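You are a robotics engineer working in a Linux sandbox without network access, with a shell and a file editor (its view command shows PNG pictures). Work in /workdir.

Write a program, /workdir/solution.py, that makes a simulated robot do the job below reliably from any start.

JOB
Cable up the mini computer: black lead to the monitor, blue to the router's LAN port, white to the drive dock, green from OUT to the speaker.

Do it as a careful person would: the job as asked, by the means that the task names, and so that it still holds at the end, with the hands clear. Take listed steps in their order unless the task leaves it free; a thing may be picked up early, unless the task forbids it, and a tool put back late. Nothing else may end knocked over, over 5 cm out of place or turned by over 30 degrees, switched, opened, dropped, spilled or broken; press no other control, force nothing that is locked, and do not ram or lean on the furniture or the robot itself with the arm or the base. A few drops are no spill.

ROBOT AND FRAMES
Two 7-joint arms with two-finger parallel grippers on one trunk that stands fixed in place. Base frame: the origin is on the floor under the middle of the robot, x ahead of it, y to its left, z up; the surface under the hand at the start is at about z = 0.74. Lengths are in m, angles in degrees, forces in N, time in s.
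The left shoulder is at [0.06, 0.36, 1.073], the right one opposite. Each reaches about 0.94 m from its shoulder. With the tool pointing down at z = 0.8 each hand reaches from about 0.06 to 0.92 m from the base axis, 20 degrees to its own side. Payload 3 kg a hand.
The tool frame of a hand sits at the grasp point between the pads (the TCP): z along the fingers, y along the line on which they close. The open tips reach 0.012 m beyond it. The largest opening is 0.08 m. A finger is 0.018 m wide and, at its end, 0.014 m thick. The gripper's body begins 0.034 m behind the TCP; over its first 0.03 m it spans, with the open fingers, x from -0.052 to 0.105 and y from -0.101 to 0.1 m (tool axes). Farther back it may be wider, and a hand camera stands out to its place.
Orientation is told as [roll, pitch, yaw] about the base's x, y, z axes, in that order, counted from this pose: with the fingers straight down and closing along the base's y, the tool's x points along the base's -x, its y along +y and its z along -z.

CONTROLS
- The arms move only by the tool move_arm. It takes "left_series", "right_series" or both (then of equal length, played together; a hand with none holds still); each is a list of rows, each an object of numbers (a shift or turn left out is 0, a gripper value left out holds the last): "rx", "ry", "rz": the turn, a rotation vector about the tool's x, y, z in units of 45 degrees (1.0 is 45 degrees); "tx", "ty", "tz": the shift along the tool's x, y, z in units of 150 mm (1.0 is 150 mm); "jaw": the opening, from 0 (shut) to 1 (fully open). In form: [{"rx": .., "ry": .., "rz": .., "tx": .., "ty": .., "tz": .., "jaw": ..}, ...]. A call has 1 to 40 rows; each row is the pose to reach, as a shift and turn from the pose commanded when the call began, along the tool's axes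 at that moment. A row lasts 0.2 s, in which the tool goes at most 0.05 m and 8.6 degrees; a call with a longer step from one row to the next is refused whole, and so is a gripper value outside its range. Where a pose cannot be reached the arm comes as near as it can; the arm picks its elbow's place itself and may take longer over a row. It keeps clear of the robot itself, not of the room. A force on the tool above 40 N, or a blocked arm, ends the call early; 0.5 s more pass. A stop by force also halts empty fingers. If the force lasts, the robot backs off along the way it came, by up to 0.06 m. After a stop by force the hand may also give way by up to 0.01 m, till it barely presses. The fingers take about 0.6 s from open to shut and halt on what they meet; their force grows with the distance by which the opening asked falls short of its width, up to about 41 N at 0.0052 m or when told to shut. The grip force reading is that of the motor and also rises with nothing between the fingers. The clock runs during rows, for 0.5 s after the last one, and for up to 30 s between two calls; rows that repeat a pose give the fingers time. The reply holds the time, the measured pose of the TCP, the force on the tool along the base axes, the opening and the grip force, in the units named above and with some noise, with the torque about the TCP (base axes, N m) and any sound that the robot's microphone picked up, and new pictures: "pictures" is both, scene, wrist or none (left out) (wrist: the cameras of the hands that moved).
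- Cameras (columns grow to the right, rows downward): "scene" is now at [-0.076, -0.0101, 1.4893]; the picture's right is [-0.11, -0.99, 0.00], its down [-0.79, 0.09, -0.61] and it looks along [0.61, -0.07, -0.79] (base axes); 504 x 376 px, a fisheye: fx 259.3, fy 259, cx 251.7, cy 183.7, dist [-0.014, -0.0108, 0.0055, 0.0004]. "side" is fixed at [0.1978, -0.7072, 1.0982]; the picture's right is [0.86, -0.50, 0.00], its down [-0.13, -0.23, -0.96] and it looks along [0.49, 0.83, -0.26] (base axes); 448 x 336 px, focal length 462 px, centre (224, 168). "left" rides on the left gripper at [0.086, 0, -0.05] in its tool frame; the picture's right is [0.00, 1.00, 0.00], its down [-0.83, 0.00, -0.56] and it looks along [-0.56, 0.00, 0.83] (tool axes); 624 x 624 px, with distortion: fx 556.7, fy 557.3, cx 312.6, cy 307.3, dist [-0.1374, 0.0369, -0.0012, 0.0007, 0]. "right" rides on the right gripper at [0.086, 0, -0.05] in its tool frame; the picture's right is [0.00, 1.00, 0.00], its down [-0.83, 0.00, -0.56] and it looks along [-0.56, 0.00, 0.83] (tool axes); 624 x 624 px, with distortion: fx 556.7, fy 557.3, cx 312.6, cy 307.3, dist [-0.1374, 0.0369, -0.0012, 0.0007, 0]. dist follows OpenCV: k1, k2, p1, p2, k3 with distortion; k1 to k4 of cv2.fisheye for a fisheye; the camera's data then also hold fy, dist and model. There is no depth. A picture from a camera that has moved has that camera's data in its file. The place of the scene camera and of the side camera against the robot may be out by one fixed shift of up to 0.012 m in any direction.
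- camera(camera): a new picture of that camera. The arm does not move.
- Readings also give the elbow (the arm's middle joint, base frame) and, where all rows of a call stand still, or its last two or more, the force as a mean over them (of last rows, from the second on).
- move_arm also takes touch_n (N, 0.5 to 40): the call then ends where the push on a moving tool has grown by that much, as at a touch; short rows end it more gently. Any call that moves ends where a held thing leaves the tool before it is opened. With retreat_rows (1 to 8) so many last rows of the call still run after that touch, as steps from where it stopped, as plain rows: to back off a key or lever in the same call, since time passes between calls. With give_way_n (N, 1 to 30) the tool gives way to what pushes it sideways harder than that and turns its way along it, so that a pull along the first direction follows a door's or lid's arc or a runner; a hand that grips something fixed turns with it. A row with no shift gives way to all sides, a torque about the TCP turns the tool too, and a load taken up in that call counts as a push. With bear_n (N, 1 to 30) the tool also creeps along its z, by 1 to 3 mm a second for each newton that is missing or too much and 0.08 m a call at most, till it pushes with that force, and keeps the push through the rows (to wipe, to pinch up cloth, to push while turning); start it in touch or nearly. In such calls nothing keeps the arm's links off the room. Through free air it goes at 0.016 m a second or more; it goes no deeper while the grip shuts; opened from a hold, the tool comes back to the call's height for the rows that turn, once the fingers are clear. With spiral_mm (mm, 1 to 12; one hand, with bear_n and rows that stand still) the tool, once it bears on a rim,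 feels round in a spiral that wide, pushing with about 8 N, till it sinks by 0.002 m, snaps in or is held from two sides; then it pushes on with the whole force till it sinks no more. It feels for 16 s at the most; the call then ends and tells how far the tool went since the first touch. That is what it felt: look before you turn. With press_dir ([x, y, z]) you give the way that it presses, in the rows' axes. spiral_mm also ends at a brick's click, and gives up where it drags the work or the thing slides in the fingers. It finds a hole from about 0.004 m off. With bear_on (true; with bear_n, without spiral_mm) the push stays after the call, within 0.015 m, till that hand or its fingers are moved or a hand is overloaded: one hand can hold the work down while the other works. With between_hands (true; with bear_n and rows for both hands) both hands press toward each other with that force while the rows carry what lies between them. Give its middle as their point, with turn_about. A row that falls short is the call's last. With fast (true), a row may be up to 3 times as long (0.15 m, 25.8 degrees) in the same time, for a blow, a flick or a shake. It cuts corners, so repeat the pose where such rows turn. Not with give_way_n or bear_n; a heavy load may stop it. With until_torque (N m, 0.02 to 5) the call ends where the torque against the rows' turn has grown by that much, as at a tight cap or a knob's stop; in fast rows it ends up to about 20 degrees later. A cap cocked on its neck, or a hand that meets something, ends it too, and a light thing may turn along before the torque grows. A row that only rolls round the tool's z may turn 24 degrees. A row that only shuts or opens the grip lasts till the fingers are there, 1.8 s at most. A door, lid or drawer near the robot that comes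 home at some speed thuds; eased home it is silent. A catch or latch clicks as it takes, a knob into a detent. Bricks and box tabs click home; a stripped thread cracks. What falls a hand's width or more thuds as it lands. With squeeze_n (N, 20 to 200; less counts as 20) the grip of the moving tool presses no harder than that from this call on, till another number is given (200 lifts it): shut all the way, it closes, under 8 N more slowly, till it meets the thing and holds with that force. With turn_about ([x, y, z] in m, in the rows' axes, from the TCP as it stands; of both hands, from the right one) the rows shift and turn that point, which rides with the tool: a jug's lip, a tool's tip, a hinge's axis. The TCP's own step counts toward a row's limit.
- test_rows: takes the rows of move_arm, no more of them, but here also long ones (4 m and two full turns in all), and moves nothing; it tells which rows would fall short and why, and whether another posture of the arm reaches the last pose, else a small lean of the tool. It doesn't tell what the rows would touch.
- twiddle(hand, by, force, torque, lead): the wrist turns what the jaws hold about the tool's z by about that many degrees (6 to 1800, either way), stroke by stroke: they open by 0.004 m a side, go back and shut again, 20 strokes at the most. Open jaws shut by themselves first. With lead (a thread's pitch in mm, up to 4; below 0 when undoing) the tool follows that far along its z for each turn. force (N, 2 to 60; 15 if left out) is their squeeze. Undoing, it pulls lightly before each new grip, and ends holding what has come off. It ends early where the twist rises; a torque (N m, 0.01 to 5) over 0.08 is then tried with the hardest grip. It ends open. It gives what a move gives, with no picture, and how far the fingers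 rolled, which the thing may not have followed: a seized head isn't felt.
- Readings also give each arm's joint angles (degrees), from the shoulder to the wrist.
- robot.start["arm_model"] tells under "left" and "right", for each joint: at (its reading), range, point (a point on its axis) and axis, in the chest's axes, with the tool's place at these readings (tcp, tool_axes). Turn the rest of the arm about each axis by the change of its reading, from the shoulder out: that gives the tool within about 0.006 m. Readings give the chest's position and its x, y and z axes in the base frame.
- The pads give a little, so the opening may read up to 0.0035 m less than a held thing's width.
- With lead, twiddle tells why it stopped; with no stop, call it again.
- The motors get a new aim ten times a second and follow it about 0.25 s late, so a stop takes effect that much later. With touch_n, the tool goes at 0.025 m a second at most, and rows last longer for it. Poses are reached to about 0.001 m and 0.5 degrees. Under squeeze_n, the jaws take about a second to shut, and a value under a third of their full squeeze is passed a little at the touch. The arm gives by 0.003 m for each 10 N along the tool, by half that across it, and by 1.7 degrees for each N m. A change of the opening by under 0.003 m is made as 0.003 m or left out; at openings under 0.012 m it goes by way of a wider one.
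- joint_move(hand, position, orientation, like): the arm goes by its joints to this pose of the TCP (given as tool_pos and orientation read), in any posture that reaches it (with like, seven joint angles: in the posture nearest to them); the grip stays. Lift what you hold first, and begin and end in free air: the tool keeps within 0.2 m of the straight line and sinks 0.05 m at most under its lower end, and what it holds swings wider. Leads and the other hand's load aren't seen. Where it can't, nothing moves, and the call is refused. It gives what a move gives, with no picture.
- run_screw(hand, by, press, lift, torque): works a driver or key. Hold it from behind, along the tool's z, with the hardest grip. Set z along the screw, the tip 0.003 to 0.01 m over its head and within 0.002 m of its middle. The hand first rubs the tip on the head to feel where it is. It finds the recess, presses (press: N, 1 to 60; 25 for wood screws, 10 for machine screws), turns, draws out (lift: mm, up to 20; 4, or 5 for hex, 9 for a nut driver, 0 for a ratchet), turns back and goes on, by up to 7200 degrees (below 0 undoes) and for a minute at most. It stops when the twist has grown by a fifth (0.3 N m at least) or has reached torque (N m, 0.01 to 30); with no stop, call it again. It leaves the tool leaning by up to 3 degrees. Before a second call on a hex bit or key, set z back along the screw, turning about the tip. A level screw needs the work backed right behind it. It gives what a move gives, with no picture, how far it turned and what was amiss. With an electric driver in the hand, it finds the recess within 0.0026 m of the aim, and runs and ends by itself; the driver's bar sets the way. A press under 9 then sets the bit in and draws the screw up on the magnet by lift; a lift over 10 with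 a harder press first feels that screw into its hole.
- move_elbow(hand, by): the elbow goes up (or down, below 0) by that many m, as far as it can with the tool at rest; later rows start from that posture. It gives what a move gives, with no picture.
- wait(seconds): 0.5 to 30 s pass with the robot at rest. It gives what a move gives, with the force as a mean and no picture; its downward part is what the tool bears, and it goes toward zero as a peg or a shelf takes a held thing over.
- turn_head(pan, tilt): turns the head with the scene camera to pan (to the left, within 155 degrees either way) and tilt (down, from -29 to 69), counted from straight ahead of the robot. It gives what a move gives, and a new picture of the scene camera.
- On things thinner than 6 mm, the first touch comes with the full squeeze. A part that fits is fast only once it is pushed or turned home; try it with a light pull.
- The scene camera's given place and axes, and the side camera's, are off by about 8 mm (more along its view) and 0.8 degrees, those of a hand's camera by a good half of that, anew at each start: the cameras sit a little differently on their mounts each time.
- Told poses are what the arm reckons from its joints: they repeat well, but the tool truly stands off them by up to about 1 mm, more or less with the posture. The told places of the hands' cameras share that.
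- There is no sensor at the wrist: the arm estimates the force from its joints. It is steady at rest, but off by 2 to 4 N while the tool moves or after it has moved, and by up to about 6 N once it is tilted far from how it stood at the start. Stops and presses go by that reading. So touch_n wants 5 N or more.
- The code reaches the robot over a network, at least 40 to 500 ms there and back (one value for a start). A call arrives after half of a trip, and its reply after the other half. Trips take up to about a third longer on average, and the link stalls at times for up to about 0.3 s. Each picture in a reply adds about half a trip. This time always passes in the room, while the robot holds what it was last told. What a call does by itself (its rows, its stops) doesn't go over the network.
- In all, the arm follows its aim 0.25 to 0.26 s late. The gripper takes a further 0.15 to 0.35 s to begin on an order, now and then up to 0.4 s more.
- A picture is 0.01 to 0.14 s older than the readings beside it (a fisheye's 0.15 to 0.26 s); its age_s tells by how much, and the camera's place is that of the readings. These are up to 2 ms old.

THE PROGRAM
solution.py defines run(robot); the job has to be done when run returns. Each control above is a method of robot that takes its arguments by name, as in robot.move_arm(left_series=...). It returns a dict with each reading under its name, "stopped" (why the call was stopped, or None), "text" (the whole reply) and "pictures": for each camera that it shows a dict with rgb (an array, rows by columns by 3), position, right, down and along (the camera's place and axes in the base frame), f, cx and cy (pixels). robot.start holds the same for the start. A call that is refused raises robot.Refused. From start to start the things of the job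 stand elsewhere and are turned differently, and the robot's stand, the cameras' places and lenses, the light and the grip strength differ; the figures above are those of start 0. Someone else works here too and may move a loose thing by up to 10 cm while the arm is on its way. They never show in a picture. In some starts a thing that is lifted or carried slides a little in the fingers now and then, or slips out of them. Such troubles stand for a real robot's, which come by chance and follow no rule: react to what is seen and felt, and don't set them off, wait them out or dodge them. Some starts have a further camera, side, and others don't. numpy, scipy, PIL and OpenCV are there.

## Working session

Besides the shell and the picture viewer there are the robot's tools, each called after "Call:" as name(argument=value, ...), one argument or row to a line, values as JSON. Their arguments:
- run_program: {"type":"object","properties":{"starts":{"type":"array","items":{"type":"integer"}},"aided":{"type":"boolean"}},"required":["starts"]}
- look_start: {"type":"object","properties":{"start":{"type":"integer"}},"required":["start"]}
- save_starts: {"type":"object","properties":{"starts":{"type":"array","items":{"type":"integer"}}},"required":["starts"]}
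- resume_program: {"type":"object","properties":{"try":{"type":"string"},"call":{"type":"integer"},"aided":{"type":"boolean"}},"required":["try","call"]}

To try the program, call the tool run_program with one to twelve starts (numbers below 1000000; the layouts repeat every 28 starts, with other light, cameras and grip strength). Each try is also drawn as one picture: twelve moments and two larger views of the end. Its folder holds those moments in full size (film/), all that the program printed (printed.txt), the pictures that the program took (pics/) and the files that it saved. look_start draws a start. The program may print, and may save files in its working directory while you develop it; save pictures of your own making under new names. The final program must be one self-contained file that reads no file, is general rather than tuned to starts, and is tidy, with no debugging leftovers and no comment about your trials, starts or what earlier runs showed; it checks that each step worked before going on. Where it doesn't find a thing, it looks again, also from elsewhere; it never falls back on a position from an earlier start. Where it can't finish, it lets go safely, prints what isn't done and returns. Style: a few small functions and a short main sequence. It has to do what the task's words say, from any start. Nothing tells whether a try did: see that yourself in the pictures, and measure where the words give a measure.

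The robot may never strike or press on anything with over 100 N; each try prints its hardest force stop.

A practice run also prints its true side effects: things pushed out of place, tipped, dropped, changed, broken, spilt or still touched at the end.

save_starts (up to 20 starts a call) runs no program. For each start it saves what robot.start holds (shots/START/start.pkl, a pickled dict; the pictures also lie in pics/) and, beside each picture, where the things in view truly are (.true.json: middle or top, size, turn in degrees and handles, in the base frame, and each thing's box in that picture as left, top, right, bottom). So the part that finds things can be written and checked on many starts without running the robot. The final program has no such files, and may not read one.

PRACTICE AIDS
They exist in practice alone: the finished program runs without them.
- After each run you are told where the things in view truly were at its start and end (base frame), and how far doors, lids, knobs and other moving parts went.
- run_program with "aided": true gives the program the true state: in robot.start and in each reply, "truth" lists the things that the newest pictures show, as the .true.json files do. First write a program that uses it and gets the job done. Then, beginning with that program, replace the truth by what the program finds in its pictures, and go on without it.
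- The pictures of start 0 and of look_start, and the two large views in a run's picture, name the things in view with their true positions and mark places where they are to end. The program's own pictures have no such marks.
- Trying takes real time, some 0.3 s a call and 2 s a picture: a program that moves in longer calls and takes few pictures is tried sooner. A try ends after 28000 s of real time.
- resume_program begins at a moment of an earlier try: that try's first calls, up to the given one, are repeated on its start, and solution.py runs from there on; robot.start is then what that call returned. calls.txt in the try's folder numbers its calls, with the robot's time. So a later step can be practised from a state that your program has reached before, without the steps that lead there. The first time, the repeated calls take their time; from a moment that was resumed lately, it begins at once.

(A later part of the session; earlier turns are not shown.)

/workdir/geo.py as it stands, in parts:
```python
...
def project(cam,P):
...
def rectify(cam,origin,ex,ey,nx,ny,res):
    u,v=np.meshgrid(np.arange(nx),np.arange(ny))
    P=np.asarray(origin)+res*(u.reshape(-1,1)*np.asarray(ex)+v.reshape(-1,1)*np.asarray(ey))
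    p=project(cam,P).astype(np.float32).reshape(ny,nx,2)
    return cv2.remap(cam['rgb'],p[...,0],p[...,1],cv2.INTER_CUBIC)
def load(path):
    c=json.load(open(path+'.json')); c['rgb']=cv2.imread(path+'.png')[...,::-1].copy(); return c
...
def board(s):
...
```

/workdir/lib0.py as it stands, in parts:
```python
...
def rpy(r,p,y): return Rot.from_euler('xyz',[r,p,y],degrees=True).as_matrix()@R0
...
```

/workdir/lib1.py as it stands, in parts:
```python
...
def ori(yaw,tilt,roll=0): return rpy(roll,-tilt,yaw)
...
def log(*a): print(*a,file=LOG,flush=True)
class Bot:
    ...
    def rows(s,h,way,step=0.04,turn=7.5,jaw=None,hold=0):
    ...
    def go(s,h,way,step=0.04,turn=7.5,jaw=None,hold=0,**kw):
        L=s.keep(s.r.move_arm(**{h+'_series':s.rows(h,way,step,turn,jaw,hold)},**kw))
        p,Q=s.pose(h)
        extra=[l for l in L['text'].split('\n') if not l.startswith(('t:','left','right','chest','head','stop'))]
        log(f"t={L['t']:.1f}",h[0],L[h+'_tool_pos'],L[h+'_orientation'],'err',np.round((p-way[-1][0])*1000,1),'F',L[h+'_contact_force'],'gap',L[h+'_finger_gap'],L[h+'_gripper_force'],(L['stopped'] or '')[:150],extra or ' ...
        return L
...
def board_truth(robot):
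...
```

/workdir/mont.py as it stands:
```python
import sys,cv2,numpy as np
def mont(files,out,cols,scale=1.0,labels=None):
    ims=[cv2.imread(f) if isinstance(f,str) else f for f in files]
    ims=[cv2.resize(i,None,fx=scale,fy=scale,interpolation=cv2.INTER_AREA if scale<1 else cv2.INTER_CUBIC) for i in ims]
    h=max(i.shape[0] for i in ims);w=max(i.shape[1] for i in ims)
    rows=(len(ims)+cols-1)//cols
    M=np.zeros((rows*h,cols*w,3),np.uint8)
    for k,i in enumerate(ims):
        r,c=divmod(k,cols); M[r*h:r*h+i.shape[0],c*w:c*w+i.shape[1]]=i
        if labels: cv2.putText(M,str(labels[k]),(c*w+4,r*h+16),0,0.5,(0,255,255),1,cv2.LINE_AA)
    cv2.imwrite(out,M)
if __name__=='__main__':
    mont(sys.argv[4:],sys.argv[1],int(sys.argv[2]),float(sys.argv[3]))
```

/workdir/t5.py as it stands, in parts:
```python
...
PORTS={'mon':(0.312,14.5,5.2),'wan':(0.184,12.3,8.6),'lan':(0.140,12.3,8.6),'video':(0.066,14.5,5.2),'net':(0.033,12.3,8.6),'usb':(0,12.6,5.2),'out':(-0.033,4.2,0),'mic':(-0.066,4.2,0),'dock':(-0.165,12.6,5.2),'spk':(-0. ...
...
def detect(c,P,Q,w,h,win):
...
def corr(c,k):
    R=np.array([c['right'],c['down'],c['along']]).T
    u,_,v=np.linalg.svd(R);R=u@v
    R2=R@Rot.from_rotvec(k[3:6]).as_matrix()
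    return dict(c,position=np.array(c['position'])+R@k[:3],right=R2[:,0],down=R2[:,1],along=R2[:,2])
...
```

```bash
cd /workdir; cat > t7.py <<'E'
from t5 import *
import re
from lib0 import rpy
from scipy.ndimage import map_coordinates
PORTS.update(net=(0.032,12.3,8.6),usb=(-0.002,12.6,5.2),out=(-0.036,4.2,0),mic=(-0.068,4.2,0))
a=np.radians(34.2); MR=np.array([[0,1,0],[-np.cos(a),0,-np.sin(a)],[-np.sin(a),0,np.cos(a)]]).T; MT=np.array([0.0864,0,-0.0502])
def ray(c,uv):
    K=np.array([[c['f'],0,c['cx']],[0,c['fy'],c['cy']],[0,0,1]])
    xy=cv2.undistortPointsIter(np.array(uv,float).reshape(-1,1,2),K,np.array(c['dist'],float),None,None,(3,30,1e-9)).reshape(-1,2)
    return np.c_[xy,np.ones(len(xy))]@np.array([c['right'],c['down'],c['along']])
def fingers(c,k):
    cc=corr(dict(c,position=MT,right=MR[:,0],down=MR[:,1],along=MR[:,2]),k)
    g=cv2.GaussianBlur(c['rgb'].mean(2),(0,0),0.7); out=[]
    cu=int(project(cc,[0,0,0])[0,0])
    for sg in (-1,1):
        u=int(project(cc,[0.006,sg*0.0245,0.012])[0,0]); col=g[440:530,u-3:u+4].mean(1); d=-np.gradient(col); i=d.argmax(); v=440+(d[i-2:i+3]@np.arange(i-2,i+3))/d[i-2:i+3].sum()
        r=ray(cc,[u,v])[0]; ztip=(cc['position']+r*(0.006-cc['position'][0])/r[0])[2]
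        vv=int(v+50); row=g[vv-2:vv+3].mean(0)[cu::sg]; d=-np.gradient(row); i=d[:150].argmax(); uu=cu+sg*(d[i-2:i+3]@np.arange(i-2,i+3))/d[i-2:i+3].sum()
        r=ray(cc,[uu,vv])[0]; y=(cc['position']+r*(-0.009-cc['position'][0])/r[0])[1]
        out.append((ztip,y))
    out=np.array(out)*1000
    return f'tip z {out[:,0]} centre {out[:,1].mean():.2f} gap {out[1,1]-out[0,1]:.2f}'
for s in (0,13,15):
    o,yaw,T=board(s); o[2]=0
    Q=Rot.from_euler('z',yaw).as_matrix()
    P=[(m[0],np.array(eval(m[1])),rpy(*eval(m[2]))) for m in re.findall(r't=\S+ (\w+) (\[.*?\]) (\[.*?\])',open(f'runs/005_start{s}/printed.txt').read())]
    for h in ('left','right'):
      allc=[load(f[:-4]) for f in sorted(glob.glob(f'runs/005_start{s}/pics/*_{h}.png'))]
      for mode in ('cam','tool','tool6'):
        cams=allc[4:-2]
        if mode=='tool6': cams=[cams[i] for i in (6,10,11,12,13,14)]
        if mode!='cam':
            new=[]
            for c in cams:
                _,p,R=min((x for x in P if x[0]==h),key=lambda x:np.linalg.norm(x[1]+x[2]@MT-c['position']))
                A=R@MR; new.append(dict(c,position=p+R@MT,right=A[:,0],down=A[:,1],along=A[:,2]))
            cams=new
        names=list(PORTS); X0=np.array([o+Q@[0.117,PORTS[n][0],0.779] for n in names]); x=np.zeros(10)
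        pts=lambda x:(X0-X0[5])@Rot.from_euler('z',x[9]).as_matrix().T+X0[5]+x[6:9]
        for it,win in enumerate((9,2)):
            obs=[];X=pts(x)
            for ci,c in enumerate(cams):
                cc=corr(c,x[:6])
                for ni,n in enumerate(names):
                    r=detect(cc,X[ni],Q,*PORTS[n][1:],win)
                    if r is not None and r[1]>0.1: obs.append((ci,ni,r[0],r[1]))
            def f(x):
                C=[project(corr(c,x[:6]),pts(x)) for c in cams]
                return np.concatenate([C[ci][ni]-uv for ci,ni,uv,_ in obs])
            r=least_squares(f,x,loss='cauchy',f_scale=2 if it==0 else 1,x_scale=0.001);x=r.x
        e=f(x).reshape(-1,2)
        print(s,h[0],mode,len(obs),'err',np.median(np.linalg.norm(e,axis=1)).round(2),'t',x[:3]*1000,'r',np.degrees(x[3:6]),'b',x[6:9]*1000,fingers(allc[2],x[:6]))
E
python3 t7.py
```

```text
0 l cam 80 err 0.42 t [2.61 0.3  1.4 ] r [-0.08 -0.24 -0.32] b [0.62 1.22 0.33] tip z [12.9  12.85] centre 0.54 gap 40.96
0 l tool 80 err 0.29 t [2.01 0.42 1.38] r [-0.06 -0.21 -0.22] b [0.76 0.01 0.35] tip z [12.78 12.71] centre -0.10 gap 40.94
0 l tool6 37 err 0.25 t [2.02 0.41 1.4 ] r [-0.07 -0.21 -0.2 ] b [0.77 0.05 0.38] tip z [12.77 12.69] centre -0.09 gap 40.93
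0 r cam 67 err 0.4 t [-3.63  1.82  3.97] r [-0.68 -0.28  0.16] b [0.   0.04 0.63] tip z [12.19 12.41] centre 0.37 gap 40.94
0 r tool 67 err 0.41 t [-4.08  1.59  3.89] r [-0.72 -0.3   0.27] b [ 0.31 -0.61  0.64] tip z [12.38 12.51] centre -0.19 gap 41.02
0 r tool6 35 err 0.21 t [-3.69  1.89  3.67] r [-0.68 -0.36  0.31] b [ 0.41 -0.45  0.87] tip z [12.02 12.12] centre 0.05 gap 40.98
13 l cam 81 err 0.36 t [ 0.92  3.02 -2.26] r [ 0.03 -0.2  -0.1 ] b [ 0.09 -1.07  0.48] tip z [12.6 12.5] centre 0.04 gap 40.94
13 l tool 81 err 0.48 t [ 0.52  2.95 -2.17] r [-0.04 -0.16 -0.09] b [ 0.38 -0.7   0.45] tip z [12.58 12.46] centre -0.28 gap 40.91
13 l tool6 37 err 0.33 t [ 0.29  3.92 -2.28] r [ 0.12 -0.04 -0.16] b [ 0.78 -0.41  0.67] tip z [11.68 11.59] centre -0.22 gap 40.67
13 r cam 69 err 0.34 t [ 5.57  1.2  -3.1 ] r [-0.08  0.06 -0.3 ] b [-0.21  1.02  0.07] tip z [12.65 12.84] centre -0.10 gap 40.90
13 r tool 69 err 0.31 t [ 5.39  0.89 -3.05] r [-0.17  0.08 -0.24] b [-0.67  1.28 -0.12] tip z [12.91 13.01] centre -0.30 gap 40.96
13 r tool6 36 err 0.22 t [ 5.24  0.93 -3.19] r [-0.17  0.09 -0.24] b [-0.69  1.17 -0.1 ] tip z [12.78 12.9 ] centre -0.43 gap 40.94
15 l cam 83 err 0.27 t [ 1.81 -0.   -9.68] r [-0.58 -0.15  0.39] b [-0.2   0.13  0.06] tip z [12.97 12.9 ] centre 0.12 gap 40.79
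15 l tool 83 err 0.35 t [ 2.03  0.7  -9.89] r [-0.52 -0.2   0.43] b [0.5  0.25 0.9 ] tip z [12.2 12.1] centre 0.21 gap 40.64
15 l tool6 39 err 0.3 t [  1.67   1.22 -10.04] r [-0.47 -0.09  0.37] b [0.72 0.34 1.28] tip z [11.61 11.54] centre 0.12 gap 40.52
15 r cam 68 err 0.49 t [-1.96 -0.74 -2.05] r [-0.41  0.41 -0.16] b [-0.49  0.06  0.2 ] tip z [12.09 12.34] centre 0.54 gap 40.97
15 r tool 68 err 0.38 t [-2.27  0.56 -2.09] r [-0.27  0.42 -0.16] b [0.44 0.22 1.22] tip z [10.82 11.12] centre 0.23 gap 40.59
15 r tool6 35 err 0.53 t [-2.07  0.92 -2.23] r [-0.22  0.37 -0.05] b [0.54 0.26 1.48] tip z [10.48 10.69] centre 0.23 gap 40.51
```

```bash
cd /workdir; cat > t8.py <<'E'
from t5 import *
ba=pickle.load(open('ba.pkl','rb'))
s=15
o,yaw,T=board(s); o[2]=0
Q=Rot.from_euler('z',yaw).as_matrix()
ims=[]
for h,sg,L in (('left',1,((0.017,0.752),(-0.017,0.753))),('right',-1,((0.017,0.7515),(-0.017,0.7515)))):
    c=corr(load(sorted(glob.glob(f'runs/005_start{s}/pics/*_{h}.png'))[-2][:-4]),ba[s,h][:6])
    for x,z in L:
        im=rectify(c,o+Q@[x+0.02,sg*0.05,z],sg*Q[:,1],-Q[:,0],700,400,0.0001)[...,::-1].copy()
        for k in range(0,700,10): cv2.line(im,(k,0),(k,20 if k%50==0 else 8),(0,255,255)); cv2.line(im,(0,k),(20 if k%50==0 else 8,k),(0,255,255))
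        ims.append((255*(im/255.)**0.7).astype(np.uint8))
mont(ims,'v/a.png',2,1)
E
python3 t8.py
```

```text
(no output)
```

View /workdir/v/a.png

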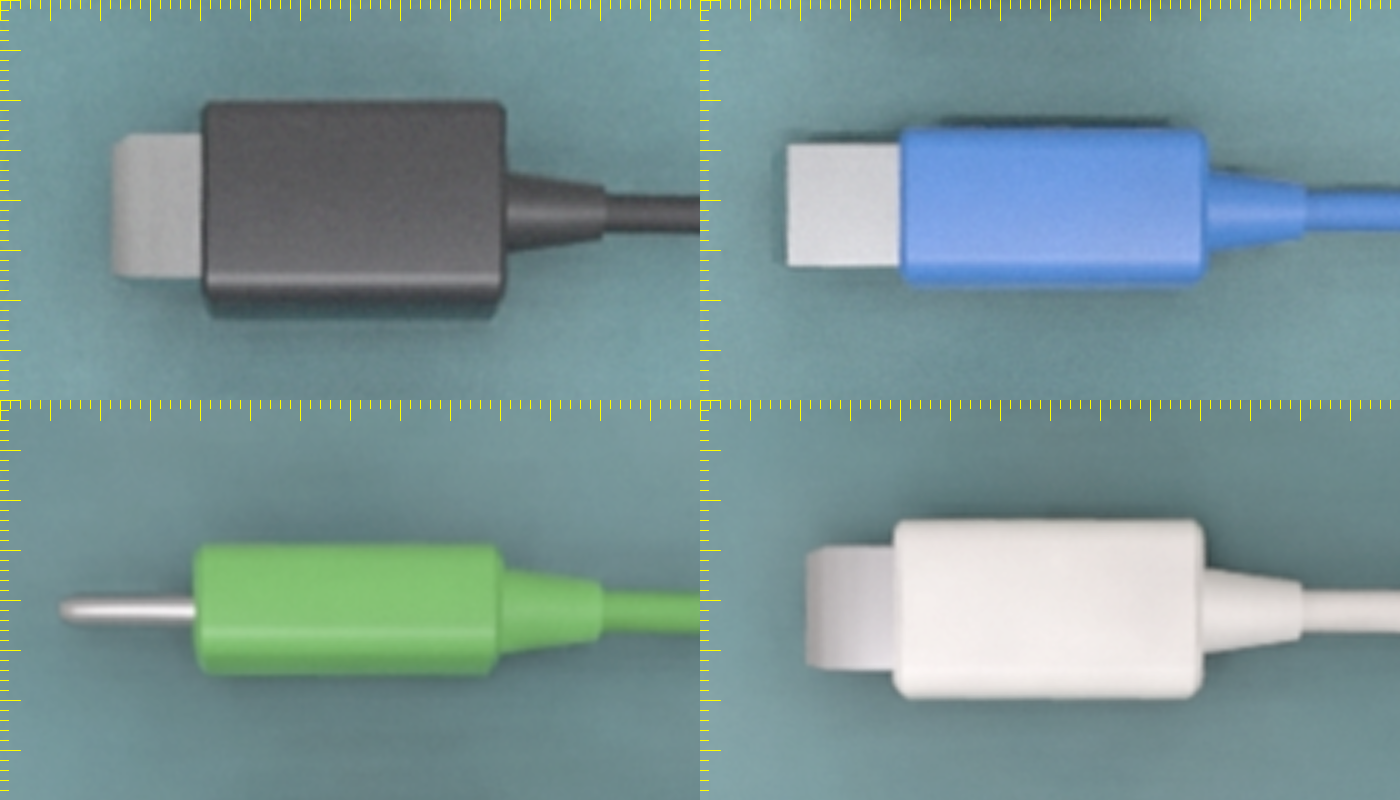

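```bash
cd /workdir; cat > t9.py <<'E'
from geo import *
from lib0 import ori
from scipy.spatial.transform import Rotation as Rot
def reach(p,R,sy):
    w=p-0.207*R[:,2]-[0.06,sy,1.073]; a=w@R[:,2]; return np.hypot(a,np.linalg.norm(w-a*R[:,2])-0.088)
out=[]
for s in range(28):
    o,yaw,T=board(s); o[2]=0; Q=Rot.from_euler('z',yaw).as_matrix(); yd=np.degrees(yaw)
    f=lambda y,t,sy:'%.3f'%reach(o+Q@[0.1,y,0.787],ori(yd,t),sy)
    out.append(f'{s:2d} R usb {f(0,15,-.36)} {f(0,28,-.36)} out {f(-.036,15,-.36)} dock {f(-.165,15,-.36)} L out {f(-.036,15,.36)} net {f(.032,15,.36)}')
for i in range(14): print(out[i],' || ',out[i+14])
E
python3 t9.py
cat > e4.py <<'E'
def run(robot):
    b=Bot(robot)
    B,yaw=board_truth(robot)
    b.go('right',[([0.45,-0.42,1.1],ori(0,0))])
    b.go('left',[([0.5,0.3,1.05],ori(0,0))])
    def test(h,p,Q):
        r=robot.test_rows(**{h+'_series':b.rows(h,[(p,Q)],step=1,turn=200)})
        log(h,p,{k:v for k,v in r.items() if k not in('truth',)})
    for y in (30,60,75,90): test('left',B(-0.059,-0.085,0.76),ori(yaw+y,15))
    test('right',B(0.1,0,0.787),ori(yaw,15))
    test('right',B(0.1,-0.165,0.787),ori(yaw,15))
    b.go('left',[(B(-0.059,-0.085,0.86),ori(yaw+60,15))]); log(b.last['left_joint angles'])
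    L=b.go('left',[(B(-0.059,-0.085,0.86),ori(yaw+90,15))]); log(b.last['left_joint angles'],[k for k in L])
E
cat lib1.py e4.py > solution.py
```

```text
 0 R usb 0.632 0.607 out 0.614 dock 0.563 L out 0.655 net 0.623  ||  14 R usb 0.705 0.680 out 0.687 dock 0.633 L out 0.646 net 0.618
 1 R usb 0.693 0.669 out 0.671 dock 0.601 L out 0.650 net 0.629  ||  15 R usb 0.686 0.659 out 0.671 dock 0.629 L out 0.654 net 0.619
 2 R usb 0.704 0.679 out 0.684 dock 0.622 L out 0.640 net 0.616  ||  16 R usb 0.700 0.674 out 0.682 dock 0.627 L out 0.668 net 0.640
 3 R usb 0.790 0.765 out 0.768 dock 0.700 L out 0.636 net 0.619  ||  17 R usb 0.698 0.672 out 0.681 dock 0.629 L out 0.672 net 0.643
 4 R usb 0.696 0.671 out 0.676 dock 0.616 L out 0.659 net 0.633  ||  18 R usb 0.769 0.744 out 0.748 dock 0.681 L out 0.658 net 0.640
 5 R usb 0.701 0.675 out 0.683 dock 0.631 L out 0.663 net 0.634  ||  19 R usb 0.686 0.661 out 0.668 dock 0.611 L out 0.652 net 0.624
 6 R usb 0.695 0.670 out 0.674 dock 0.610 L out 0.625 net 0.601  ||  20 R usb 0.637 0.612 out 0.619 dock 0.565 L out 0.666 net 0.635
 7 R usb 0.721 0.695 out 0.703 dock 0.649 L out 0.662 net 0.635  ||  21 R usb 0.695 0.669 out 0.677 dock 0.624 L out 0.639 net 0.609
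 8 R usb 0.681 0.656 out 0.660 dock 0.599 L out 0.643 net 0.617  ||  22 R usb 0.734 0.708 out 0.716 dock 0.660 L out 0.648 net 0.622
 9 R usb 0.726 0.700 out 0.706 dock 0.647 L out 0.661 net 0.636  ||  23 R usb 0.688 0.662 out 0.670 dock 0.619 L out 0.663 net 0.633
10 R usb 0.645 0.620 out 0.628 dock 0.576 L out 0.639 net 0.607  ||  24 R usb 0.698 0.674 out 0.677 dock 0.612 L out 0.650 net 0.628
11 R usb 0.681 0.656 out 0.659 dock 0.593 L out 0.629 net 0.605  ||  25 R usb 0.708 0.681 out 0.692 dock 0.649 L out 0.668 net 0.635
12 R usb 0.661 0.636 out 0.641 dock 0.581 L out 0.676 net 0.650  ||  26 R usb 0.661 0.636 out 0.641 dock 0.581 L out 0.612 net 0.583
13 R usb 0.760 0.738 out 0.735 dock 0.653 L out 0.607 net 0.595  ||  27 R usb 0.688 0.664 out 0.667 dock 0.601 L out 0.621 net 0.597
```

Call:
run_program(
  starts=[3],
  aided=true,
)

```text
start 3: the program ran to its end; ended at 9 s after 10 calls; force stops 0; side effects: none; picture: runs/008_start3/film.png
truly, at the start (base frame, m): black lead middle [0.731, 0.407, 0.749]; black plug middle [0.752, 0.263, 0.752], turned 180.0 degrees; black plug middle [0.71, 0.263, 0.752], turned 180.0 degrees; blue lead middle [0.655, 0.407, 0.749]; blue plug middle [0.676, 0.261, 0.753], turned 180.0 degrees; blue plug middle [0.634, 0.261, 0.753], turned 180.0 degrees; white lead middle [0.654, -0.043, 0.748]; white plug middle [0.676, 0.102, 0.751], turned 0.0 degrees; white plug middle [0.634, 0.102, 0.751], turned 0.0 degrees; green lead middle [0.73, -0.043, 0.748]; green plug middle [0.752, 0.104, 0.751], turned 0.0 degrees; green plug middle [0.71, 0.104, 0.751], turned 0.0 degrees; door lever middle [0.389, 0.722, 1.021], turned to -0.0 degrees (shut 0.0, open 40.0)
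truly, at the end (base frame, m): black lead middle [0.731, 0.407, 0.749]; black plug middle [0.752, 0.263, 0.752], turned 180.0 degrees; black plug middle [0.71, 0.263, 0.752], turned 180.0 degrees; blue lead middle [0.655, 0.407, 0.749]; blue plug middle [0.676, 0.261, 0.753], turned 180.0 degrees; blue plug middle [0.634, 0.261, 0.753], turned 180.0 degrees; white lead middle [0.654, -0.043, 0.748]; white plug middle [0.676, 0.102, 0.751], turned 0.0 degrees; white plug middle [0.634, 0.102, 0.751], turned 0.0 degrees; green lead middle [0.73, -0.043, 0.748]; green plug middle [0.752, 0.104, 0.751], turned 0.0 degrees; green plug middle [0.71, 0.104, 0.751], turned 0.0 degrees; teal job board middle [0.773, 0.182, 0.766], turned -90.0 degrees; drive dock middle [0.861, 0.017, 0.807], turned -90.0 degrees; mini computer middle [0.861, 0.182, 0.777], turned -90.0 degrees; speaker middle [0.861, -0.113, 0.821], turned -90.0 degrees
truly, parts that move: door lever turns from 0 (shut) to 40 (open) degrees: -0 at the start, -0 to -0 on the way, -0 at the end
```

```bash
cd /workdir; d=$(ls -d runs/* | tail -1); cut -c1-900 $d/log.txt
```

```text
t=3.4 r [0.4506, -0.4193, 1.1] [0.0, 0.0, 0.0] err [0.6 0.7 0. ] F [1.3, 0.8, -1.6] gap 0.0799 0.0  
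t=4.4 l [0.4992, 0.3005, 1.05] [0.1, 0.0, 0.1] err [-0.8  0.5  0. ] F [1.0, -0.7, 2.0] gap 0.0799 0.1  
left [0.63 0.1  0.76] {'stopped': None, 'text': 'every row is in reach', 'every row is in reach': '', 'pictures': {}}
left [0.63 0.1  0.76] {'stopped': None, 'text': 'every row is in reach', 'every row is in reach': '', 'pictures': {}}
left [0.63 0.1  0.76] {'stopped': None, 'text': 'every row is in reach', 'every row is in reach': '', 'pictures': {}}
left [0.63 0.1  0.76] {'stopped': None, 'text': 'every row is in reach', 'every row is in reach': '', 'pictures': {}}
right [0.79 0.18 0.79] {'stopped': None, 'text': 'right hand would fall short: row 1 (row 1: the arm is stretched; short by 0.085 m and 2.0 degrees; no clear posture reaches the last pose from here)', 'right hand would fall short': 'row 1 (row 1: the arm is stretched; short by 0.085 m and 2.0 degrees; no clear posture reaches the last pose from here)', 'pictures': {}}
right [0.79 0.02 0.79] {'stopped': None, 'text': 'every row is in reach', 'every row is in reach': '', 'pictures': {}}
t=7.5 l [0.6343, 0.0966, 0.861] [0.0, -15.1, 59.8] err [ 0.3 -0.9  1. ] F [0.3, -0.1, 0.3] gap 0.0799 0.0  
[20.6, 30.8, 7.2, 108.4, -27.7, 43.6, 107.2]
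t=9.1 l [0.6344, 0.0976, 0.8591] [0.1, -14.7, 90.4] err [ 0.4  0.1 -0.9] F [1.4, -2.3, 1.7] gap 0.0799 0.1  
[47.0, 35.5, -21.9, 102.7, -0.5, 51.0, 118.8] ['stopped', 'text', 't', 'left_tool_pos', 'left_orientation', 'left_contact_force', 'left_torque', 'left_finger_gap', 'left_gripper_force', 'left_joint angles', 'left_elbow', 'right_tool_pos', 'right_orientation', 'right_contact_force', 'right_torque', 'right_finger_gap', 'right_gripper_force', 'right_joint angles', 'right_elbow', "left joints allow a turn about the tool's z of", 'chest position', 'chest axes', 'head pan, tilt', 'truth', 'pictures']
```

```bash
cd /workdir && ls && cat geo.py && cat lib1.py && cat mont.py
```

```text
ba.pkl
e1.py
e2.py
e3.py
e4.py
geo.py
lib0.py
lib1.py
mont.py
pics
runs
shots
solution.py
start0
t1.py
t2.py
t3.py
t4.py
t5.py
t6.py
t7.py
t8.py
t9.py
tab.py
v
import numpy as np, cv2, json, pickle
def project(cam,P):
    P=np.atleast_2d(np.asarray(P,float))-np.asarray(cam['position'])
    R=np.array([cam['right'],cam['down'],cam['along']])
    c=P@R.T
    x,y=c[:,0]/c[:,2],c[:,1]/c[:,2]
    d=cam.get('dist')
    if d is not None and cam.get('model')=='radial':
        r2=x*x+y*y
        k=1+d[0]*r2+d[1]*r2**2+d[4]*r2**3
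        x,y=x*k+2*d[2]*x*y+d[3]*(r2+2*x*x),y*k+d[2]*(r2+2*y*y)+2*d[3]*x*y
    elif d is not None:
        r=np.hypot(c[:,0],c[:,1]);t=np.arctan2(r,c[:,2])
        td=t*(1+d[0]*t**2+d[1]*t**4+d[2]*t**6+d[3]*t**8)
        x,y=c[:,0]/r*td,c[:,1]/r*td
    return np.stack([cam['f']*x+cam['cx'],cam.get('fy',cam['f'])*y+cam['cy']],1)
def rectify(cam,origin,ex,ey,nx,ny,res):
    u,v=np.meshgrid(np.arange(nx),np.arange(ny))
    P=np.asarray(origin)+res*(u.reshape(-1,1)*np.asarray(ex)+v.reshape(-1,1)*np.asarray(ey))
    p=project(cam,P).astype(np.float32).reshape(ny,nx,2)
    return cv2.remap(cam['rgb'],p[...,0],p[...,1],cv2.INTER_CUBIC)
def load(path):
    c=json.load(open(path+'.json')); c['rgb']=cv2.imread(path+'.png')[...,::-1].copy(); return c
def things(s):
    T=[]
    for c in ('scene','left','right','side'):
        try: T+=json.load(open(f'shots/{s}/pics/000_{c}.true.json'))['things']
        except FileNotFoundError: pass
    D={}
    for t in T: D[(t['name'],tuple(t['centre']))]=t
    return list(D.values())
def board(s):
    T=things(s)
    P={}
    for t in T:
        if 'plug' in t['name']: P.setdefault(t['name'],[]).append(np.array(t['centre']))
    L=np.mean(P['black plug']+P['blue plug'],0);Rr=np.mean(P['white plug']+P['green plug'],0)
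    a=np.mean(P['black plug']+P['green plug'],0)-np.mean(P['white plug']+P['blue plug'],0)
    return (L+Rr)/2, np.arctan2((L-Rr)[1],(L-Rr)[0])-np.pi/2, T
import numpy as np, cv2, json, pickle, os, sys
sys.path.insert(0,'/workdir')
from scipy.spatial.transform import Rotation as Rot
from scipy.optimize import least_squares
np.set_printoptions(precision=2,suppress=True,linewidth=160)
R0=np.diag([-1.,1.,-1.])
def rpy(r,p,y): return Rot.from_euler('xyz',[r,p,y],degrees=True).as_matrix()@R0
def ori(yaw,tilt,roll=0): return rpy(roll,-tilt,yaw)
LOG=open('log.txt','a')
def log(*a): print(*a,file=LOG,flush=True)
class Bot:
    def __init__(s,robot):
        s.r=robot; s.last=robot.start; s.hist=[]
    def keep(s,L):
        s.last={**s.last,**L}
        s.hist.append({k:({c:{a:b for a,b in p.items() if a!='rgb'} for c,p in v.items()} if k=='pictures' else v) for k,v in L.items()})
        pickle.dump(s.hist,open('hist.pkl','wb'))
        return L
    def pose(s,h):
        return np.array(s.last[h+'_tool_pos']), rpy(*s.last[h+'_orientation'])
    def rows(s,h,way,step=0.04,turn=7.5,jaw=None,hold=0):
        p0,Q0=s.pose(h); p,Q=p0,Q0; rows=[]
        for w in way:
            p1=np.array(w[0],float); Q1=w[1] if w[1] is not None else Q
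            rv=Rot.from_matrix(Q.T@Q1).as_rotvec()
            n=int(max(1,np.ceil(np.linalg.norm(p1-p)/step),np.ceil(np.degrees(np.linalg.norm(rv))/turn)))
            for k in range(1,n+1):
                pk=p+(p1-p)*k/n; Qk=Q@Rot.from_rotvec(rv*k/n).as_matrix()
                t=Q0.T@(pk-p0)/0.15; r=Rot.from_matrix(Q0.T@Qk).as_rotvec(degrees=True)/45
                d=dict(zip(('tx','ty','tz','rx','ry','rz'),map(float,[*t,*r])))
                if jaw is not None: d['jaw']=jaw/0.08
                rows.append(d)
            p,Q=p1,Q1
        return rows+[rows[-1]]*hold
    def go(s,h,way,step=0.04,turn=7.5,jaw=None,hold=0,**kw):
        L=s.keep(s.r.move_arm(**{h+'_series':s.rows(h,way,step,turn,jaw,hold)},**kw))
        p,Q=s.pose(h)
        extra=[l for l in L['text'].split('\n') if not l.startswith(('t:','left','right','chest','head','stop'))]
        log(f"t={L['t']:.1f}",h[0],L[h+'_tool_pos'],L[h+'_orientation'],'err',np.round((p-way[-1][0])*1000,1),'F',L[h+'_contact_force'],'gap',L[h+'_finger_gap'],L[h+'_gripper_force'],(L['stopped'] or '')[:150],extra or '')
        return L
    def by(s,h,d,**kw):
        p,Q=s.pose(h); return s.go(h,[(p+d,Q)],**kw)
    def cam(s,c):
        return s.keep(s.r.camera(camera=c))['pictures'][c]
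def board_truth(robot):
    T=robot.start['truth']
    if isinstance(T,dict): T=T['things']
    P={}
    for t in T:
        if 'plug' in t['name']: P.setdefault(t['name'],[]).append(np.array(t['centre']))
    L=np.mean(P['black plug']+P['blue plug'],0);Rr=np.mean(P['white plug']+P['green plug'],0)
    o=(L+Rr)/2; o[2]=0
    yaw=np.arctan2((L-Rr)[1],(L-Rr)[0])-np.pi/2
    Q=Rot.from_euler('z',yaw).as_matrix()
    return (lambda x,y,z: o+Q@np.array([x,y,z])), np.degrees(yaw)
import sys,cv2,numpy as np
def mont(files,out,cols,scale=1.0,labels=None):
    ims=[cv2.imread(f) if isinstance(f,str) else f for f in files]
    ims=[cv2.resize(i,None,fx=scale,fy=scale,interpolation=cv2.INTER_AREA if scale<1 else cv2.INTER_CUBIC) for i in ims]
    h=max(i.shape[0] for i in ims);w=max(i.shape[1] for i in ims)
    rows=(len(ims)+cols-1)//cols
    M=np.zeros((rows*h,cols*w,3),np.uint8)
    for k,i in enumerate(ims):
        r,c=divmod(k,cols); M[r*h:r*h+i.shape[0],c*w:c*w+i.shape[1]]=i
        if labels: cv2.putText(M,str(labels[k]),(c*w+4,r*h+16),0,0.5,(0,255,255),1,cv2.LINE_AA)
    cv2.imwrite(out,M)
if __name__=='__main__':
    mont(sys.argv[4:],sys.argv[1],int(sys.argv[2]),float(sys.argv[3]))
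```

```bash
cd /workdir && cat t5.py && echo ------------- && cat t7.py && echo ------------ && cat e4.py && ls runs
```

```text
from geo import *
from mont import mont
import glob,sys
from scipy.spatial.transform import Rotation as Rot
from scipy.optimize import least_squares
np.set_printoptions(precision=2,suppress=True,linewidth=160)
PORTS={'mon':(0.312,14.5,5.2),'wan':(0.184,12.3,8.6),'lan':(0.140,12.3,8.6),'video':(0.066,14.5,5.2),'net':(0.033,12.3,8.6),'usb':(0,12.6,5.2),'out':(-0.033,4.2,0),'mic':(-0.066,4.2,0),'dock':(-0.165,12.6,5.2),'spk':(-0.295,4.2,0)}
def templ(w,h,res):
    nx,ny=int((w/2+2)/res),int(((h or w)/2+2)/res)
    x,y=np.meshgrid(np.arange(-nx,nx+1)*res,np.arange(-ny,ny+1)*res)
    d=np.maximum(abs(x)-w/2,abs(y)-h/2) if h else np.hypot(x,y)-w/2
    t=(d*np.exp(-d*d/(2*0.45**2))).astype(np.float32)
    t[t>0]/=t[t>0].sum(); t[t<0]/=-t[t<0].sum()
    return t
def detect(c,P,Q,w,h,win):
    res=0.125
    t=templ(w,h,res); m=int(win/res)
    ny,nx=t.shape[0]+2*m,t.shape[1]+2*m
    org=P+Q[:,1]*(nx//2)*res/1000+Q[:,2]*(ny//2)*res/1000
    uv=project(c,P)[0]
    if (P-c['position'])@c['along']<0.75*np.linalg.norm(P-c['position']) or not(25<uv[0]<599 and 25<uv[1]<599): return None
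    if uv[1]>450 and abs(uv[0]-312)>150: return None
    im=rectify(c,org,-Q[:,1],-Q[:,2],nx,ny,res/1000).astype(np.float32).mean(2)
    r=cv2.matchTemplate(np.log(im+15),t,cv2.TM_CCORR)
    i,j=np.unravel_index(r.argmax(),r.shape)
    if not(0<i<r.shape[0]-1 and 0<j<r.shape[1]-1): return None
    sub=lambda a,b,c:(a-c)/(2*(a-2*b+c))
    di,dj=i+sub(*r[i-1:i+2,j])-m,j+sub(*r[i,j-1:j+2])-m
    X=P-Q[:,1]*dj*res/1000-Q[:,2]*di*res/1000
    return project(c,X)[0],r.max()
def corr(c,k):
    R=np.array([c['right'],c['down'],c['along']]).T
    u,_,v=np.linalg.svd(R);R=u@v
    R2=R@Rot.from_rotvec(k[3:6]).as_matrix()
    return dict(c,position=np.array(c['position'])+R@k[:3],right=R2[:,0],down=R2[:,1],along=R2[:,2])
if __name__=='__main__':
  out={}
  for s in (0,13,15):
    o,yaw,T=board(s); o[2]=0
    Q=Rot.from_euler('z',yaw).as_matrix()
    for h in ('left','right'):
        cams=[load(f[:-4]) for f in sorted(glob.glob(f'runs/005_start{s}/pics/*_{h}.png'))[4:-2]]
        names=list(PORTS); X0=np.array([o+Q@[0.118,PORTS[n][0],0.776] for n in names]); x=np.zeros(6+30)
        for it,win in enumerate((8,2)):
            obs=[]
            for ci,c in enumerate(cams):
                cc=corr(c,x[:6])
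                for ni,n in enumerate(names):
                    r=detect(cc,X0[ni]+Q@x[6+3*ni:9+3*ni],Q,*PORTS[n][1:],win)
                    if r is not None and r[1]>0.1: obs.append((ci,ni,r[0],r[1]))
            def f(x):
                C=[corr(c,x[:6]) for c in cams]
                return np.concatenate([project(C[ci],X0[ni]+Q@x[6+3*ni:9+3*ni])[0]-uv for ci,ni,uv,_ in obs]+[x[6:]*10])
            r=least_squares(f,x,loss='cauchy',f_scale=2 if it==0 else 0.7,x_scale=0.001);x=r.x
        e=f(x)[:-30].reshape(-1,2)
        print(s,h,len(obs),'med err',np.median(np.linalg.norm(e,axis=1)).round(2),'90%',np.percentile(np.linalg.norm(e,axis=1),90).round(2),'t',x[:3]*1000,'r',np.degrees(x[3:6]))
        print('   ',' '.join(f"{n}{np.round(x[6+3*i:9+3*i]*1000,1)}" for i,n in enumerate(names) if sum(o_[1]==i for o_ in obs)>3))
        out[s,h]=x
  pickle.dump(out,open('ba.pkl','wb'))
-------------
from t5 import *
import re
from lib0 import rpy
from scipy.ndimage import map_coordinates
PORTS.update(net=(0.032,12.3,8.6),usb=(-0.002,12.6,5.2),out=(-0.036,4.2,0),mic=(-0.068,4.2,0))
a=np.radians(34.2); MR=np.array([[0,1,0],[-np.cos(a),0,-np.sin(a)],[-np.sin(a),0,np.cos(a)]]).T; MT=np.array([0.0864,0,-0.0502])
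def ray(c,uv):
    K=np.array([[c['f'],0,c['cx']],[0,c['fy'],c['cy']],[0,0,1]])
    xy=cv2.undistortPointsIter(np.array(uv,float).reshape(-1,1,2),K,np.array(c['dist'],float),None,None,(3,30,1e-9)).reshape(-1,2)
    return np.c_[xy,np.ones(len(xy))]@np.array([c['right'],c['down'],c['along']])
def fingers(c,k):
    cc=corr(dict(c,position=MT,right=MR[:,0],down=MR[:,1],along=MR[:,2]),k)
    g=cv2.GaussianBlur(c['rgb'].mean(2),(0,0),0.7); out=[]
    cu=int(project(cc,[0,0,0])[0,0])
    for sg in (-1,1):
        u=int(project(cc,[0.006,sg*0.0245,0.012])[0,0]); col=g[440:530,u-3:u+4].mean(1); d=-np.gradient(col); i=d.argmax(); v=440+(d[i-2:i+3]@np.arange(i-2,i+3))/d[i-2:i+3].sum()
        r=ray(cc,[u,v])[0]; ztip=(cc['position']+r*(0.006-cc['position'][0])/r[0])[2]
        vv=int(v+50); row=g[vv-2:vv+3].mean(0)[cu::sg]; d=-np.gradient(row); i=d[:150].argmax(); uu=cu+sg*(d[i-2:i+3]@np.arange(i-2,i+3))/d[i-2:i+3].sum()
        r=ray(cc,[uu,vv])[0]; y=(cc['position']+r*(-0.009-cc['position'][0])/r[0])[1]
        out.append((ztip,y))
    out=np.array(out)*1000
    return f'tip z {out[:,0]} centre {out[:,1].mean():.2f} gap {out[1,1]-out[0,1]:.2f}'
for s in (0,13,15):
    o,yaw,T=board(s); o[2]=0
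    Q=Rot.from_euler('z',yaw).as_matrix()
    P=[(m[0],np.array(eval(m[1])),rpy(*eval(m[2]))) for m in re.findall(r't=\S+ (\w+) (\[.*?\]) (\[.*?\])',open(f'runs/005_start{s}/printed.txt').read())]
    for h in ('left','right'):
      allc=[load(f[:-4]) for f in sorted(glob.glob(f'runs/005_start{s}/pics/*_{h}.png'))]
      for mode in ('cam','tool','tool6'):
        cams=allc[4:-2]
        if mode=='tool6': cams=[cams[i] for i in (6,10,11,12,13,14)]
        if mode!='cam':
            new=[]
            for c in cams:
                _,p,R=min((x for x in P if x[0]==h),key=lambda x:np.linalg.norm(x[1]+x[2]@MT-c['position']))
                A=R@MR; new.append(dict(c,position=p+R@MT,right=A[:,0],down=A[:,1],along=A[:,2]))
            cams=new
        names=list(PORTS); X0=np.array([o+Q@[0.117,PORTS[n][0],0.779] for n in names]); x=np.zeros(10)
        pts=lambda x:(X0-X0[5])@Rot.from_euler('z',x[9]).as_matrix().T+X0[5]+x[6:9]
        for it,win in enumerate((9,2)):
            obs=[];X=pts(x)
            for ci,c in enumerate(cams):
                cc=corr(c,x[:6])
                for ni,n in enumerate(names):
                    r=detect(cc,X[ni],Q,*PORTS[n][1:],win)
                    if r is not None and r[1]>0.1: obs.append((ci,ni,r[0],r[1]))
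            def f(x):
                C=[project(corr(c,x[:6]),pts(x)) for c in cams]
                return np.concatenate([C[ci][ni]-uv for ci,ni,uv,_ in obs])
            r=least_squares(f,x,loss='cauchy',f_scale=2 if it==0 else 1,x_scale=0.001);x=r.x
        e=f(x).reshape(-1,2)
        print(s,h[0],mode,len(obs),'err',np.median(np.linalg.norm(e,axis=1)).round(2),'t',x[:3]*1000,'r',np.degrees(x[3:6]),'b',x[6:9]*1000,fingers(allc[2],x[:6]))
------------
def run(robot):
    b=Bot(robot)
    B,yaw=board_truth(robot)
    b.go('right',[([0.45,-0.42,1.1],ori(0,0))])
    b.go('left',[([0.5,0.3,1.05],ori(0,0))])
    def test(h,p,Q):
        r=robot.test_rows(**{h+'_series':b.rows(h,[(p,Q)],step=1,turn=200)})
        log(h,p,{k:v for k,v in r.items() if k not in('truth',)})
    for y in (30,60,75,90): test('left',B(-0.059,-0.085,0.76),ori(yaw+y,15))
    test('right',B(0.1,0,0.787),ori(yaw,15))
    test('right',B(0.1,-0.165,0.787),ori(yaw,15))
    b.go('left',[(B(-0.059,-0.085,0.86),ori(yaw+60,15))]); log(b.last['left_joint angles'])
    L=b.go('left',[(B(-0.059,-0.085,0.86),ori(yaw+90,15))]); log(b.last['left_joint angles'],[k for k in L])
002_start1
004_start0
005_start0
005_start13
005_start15
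006_start0
007_start0
008_start3
```

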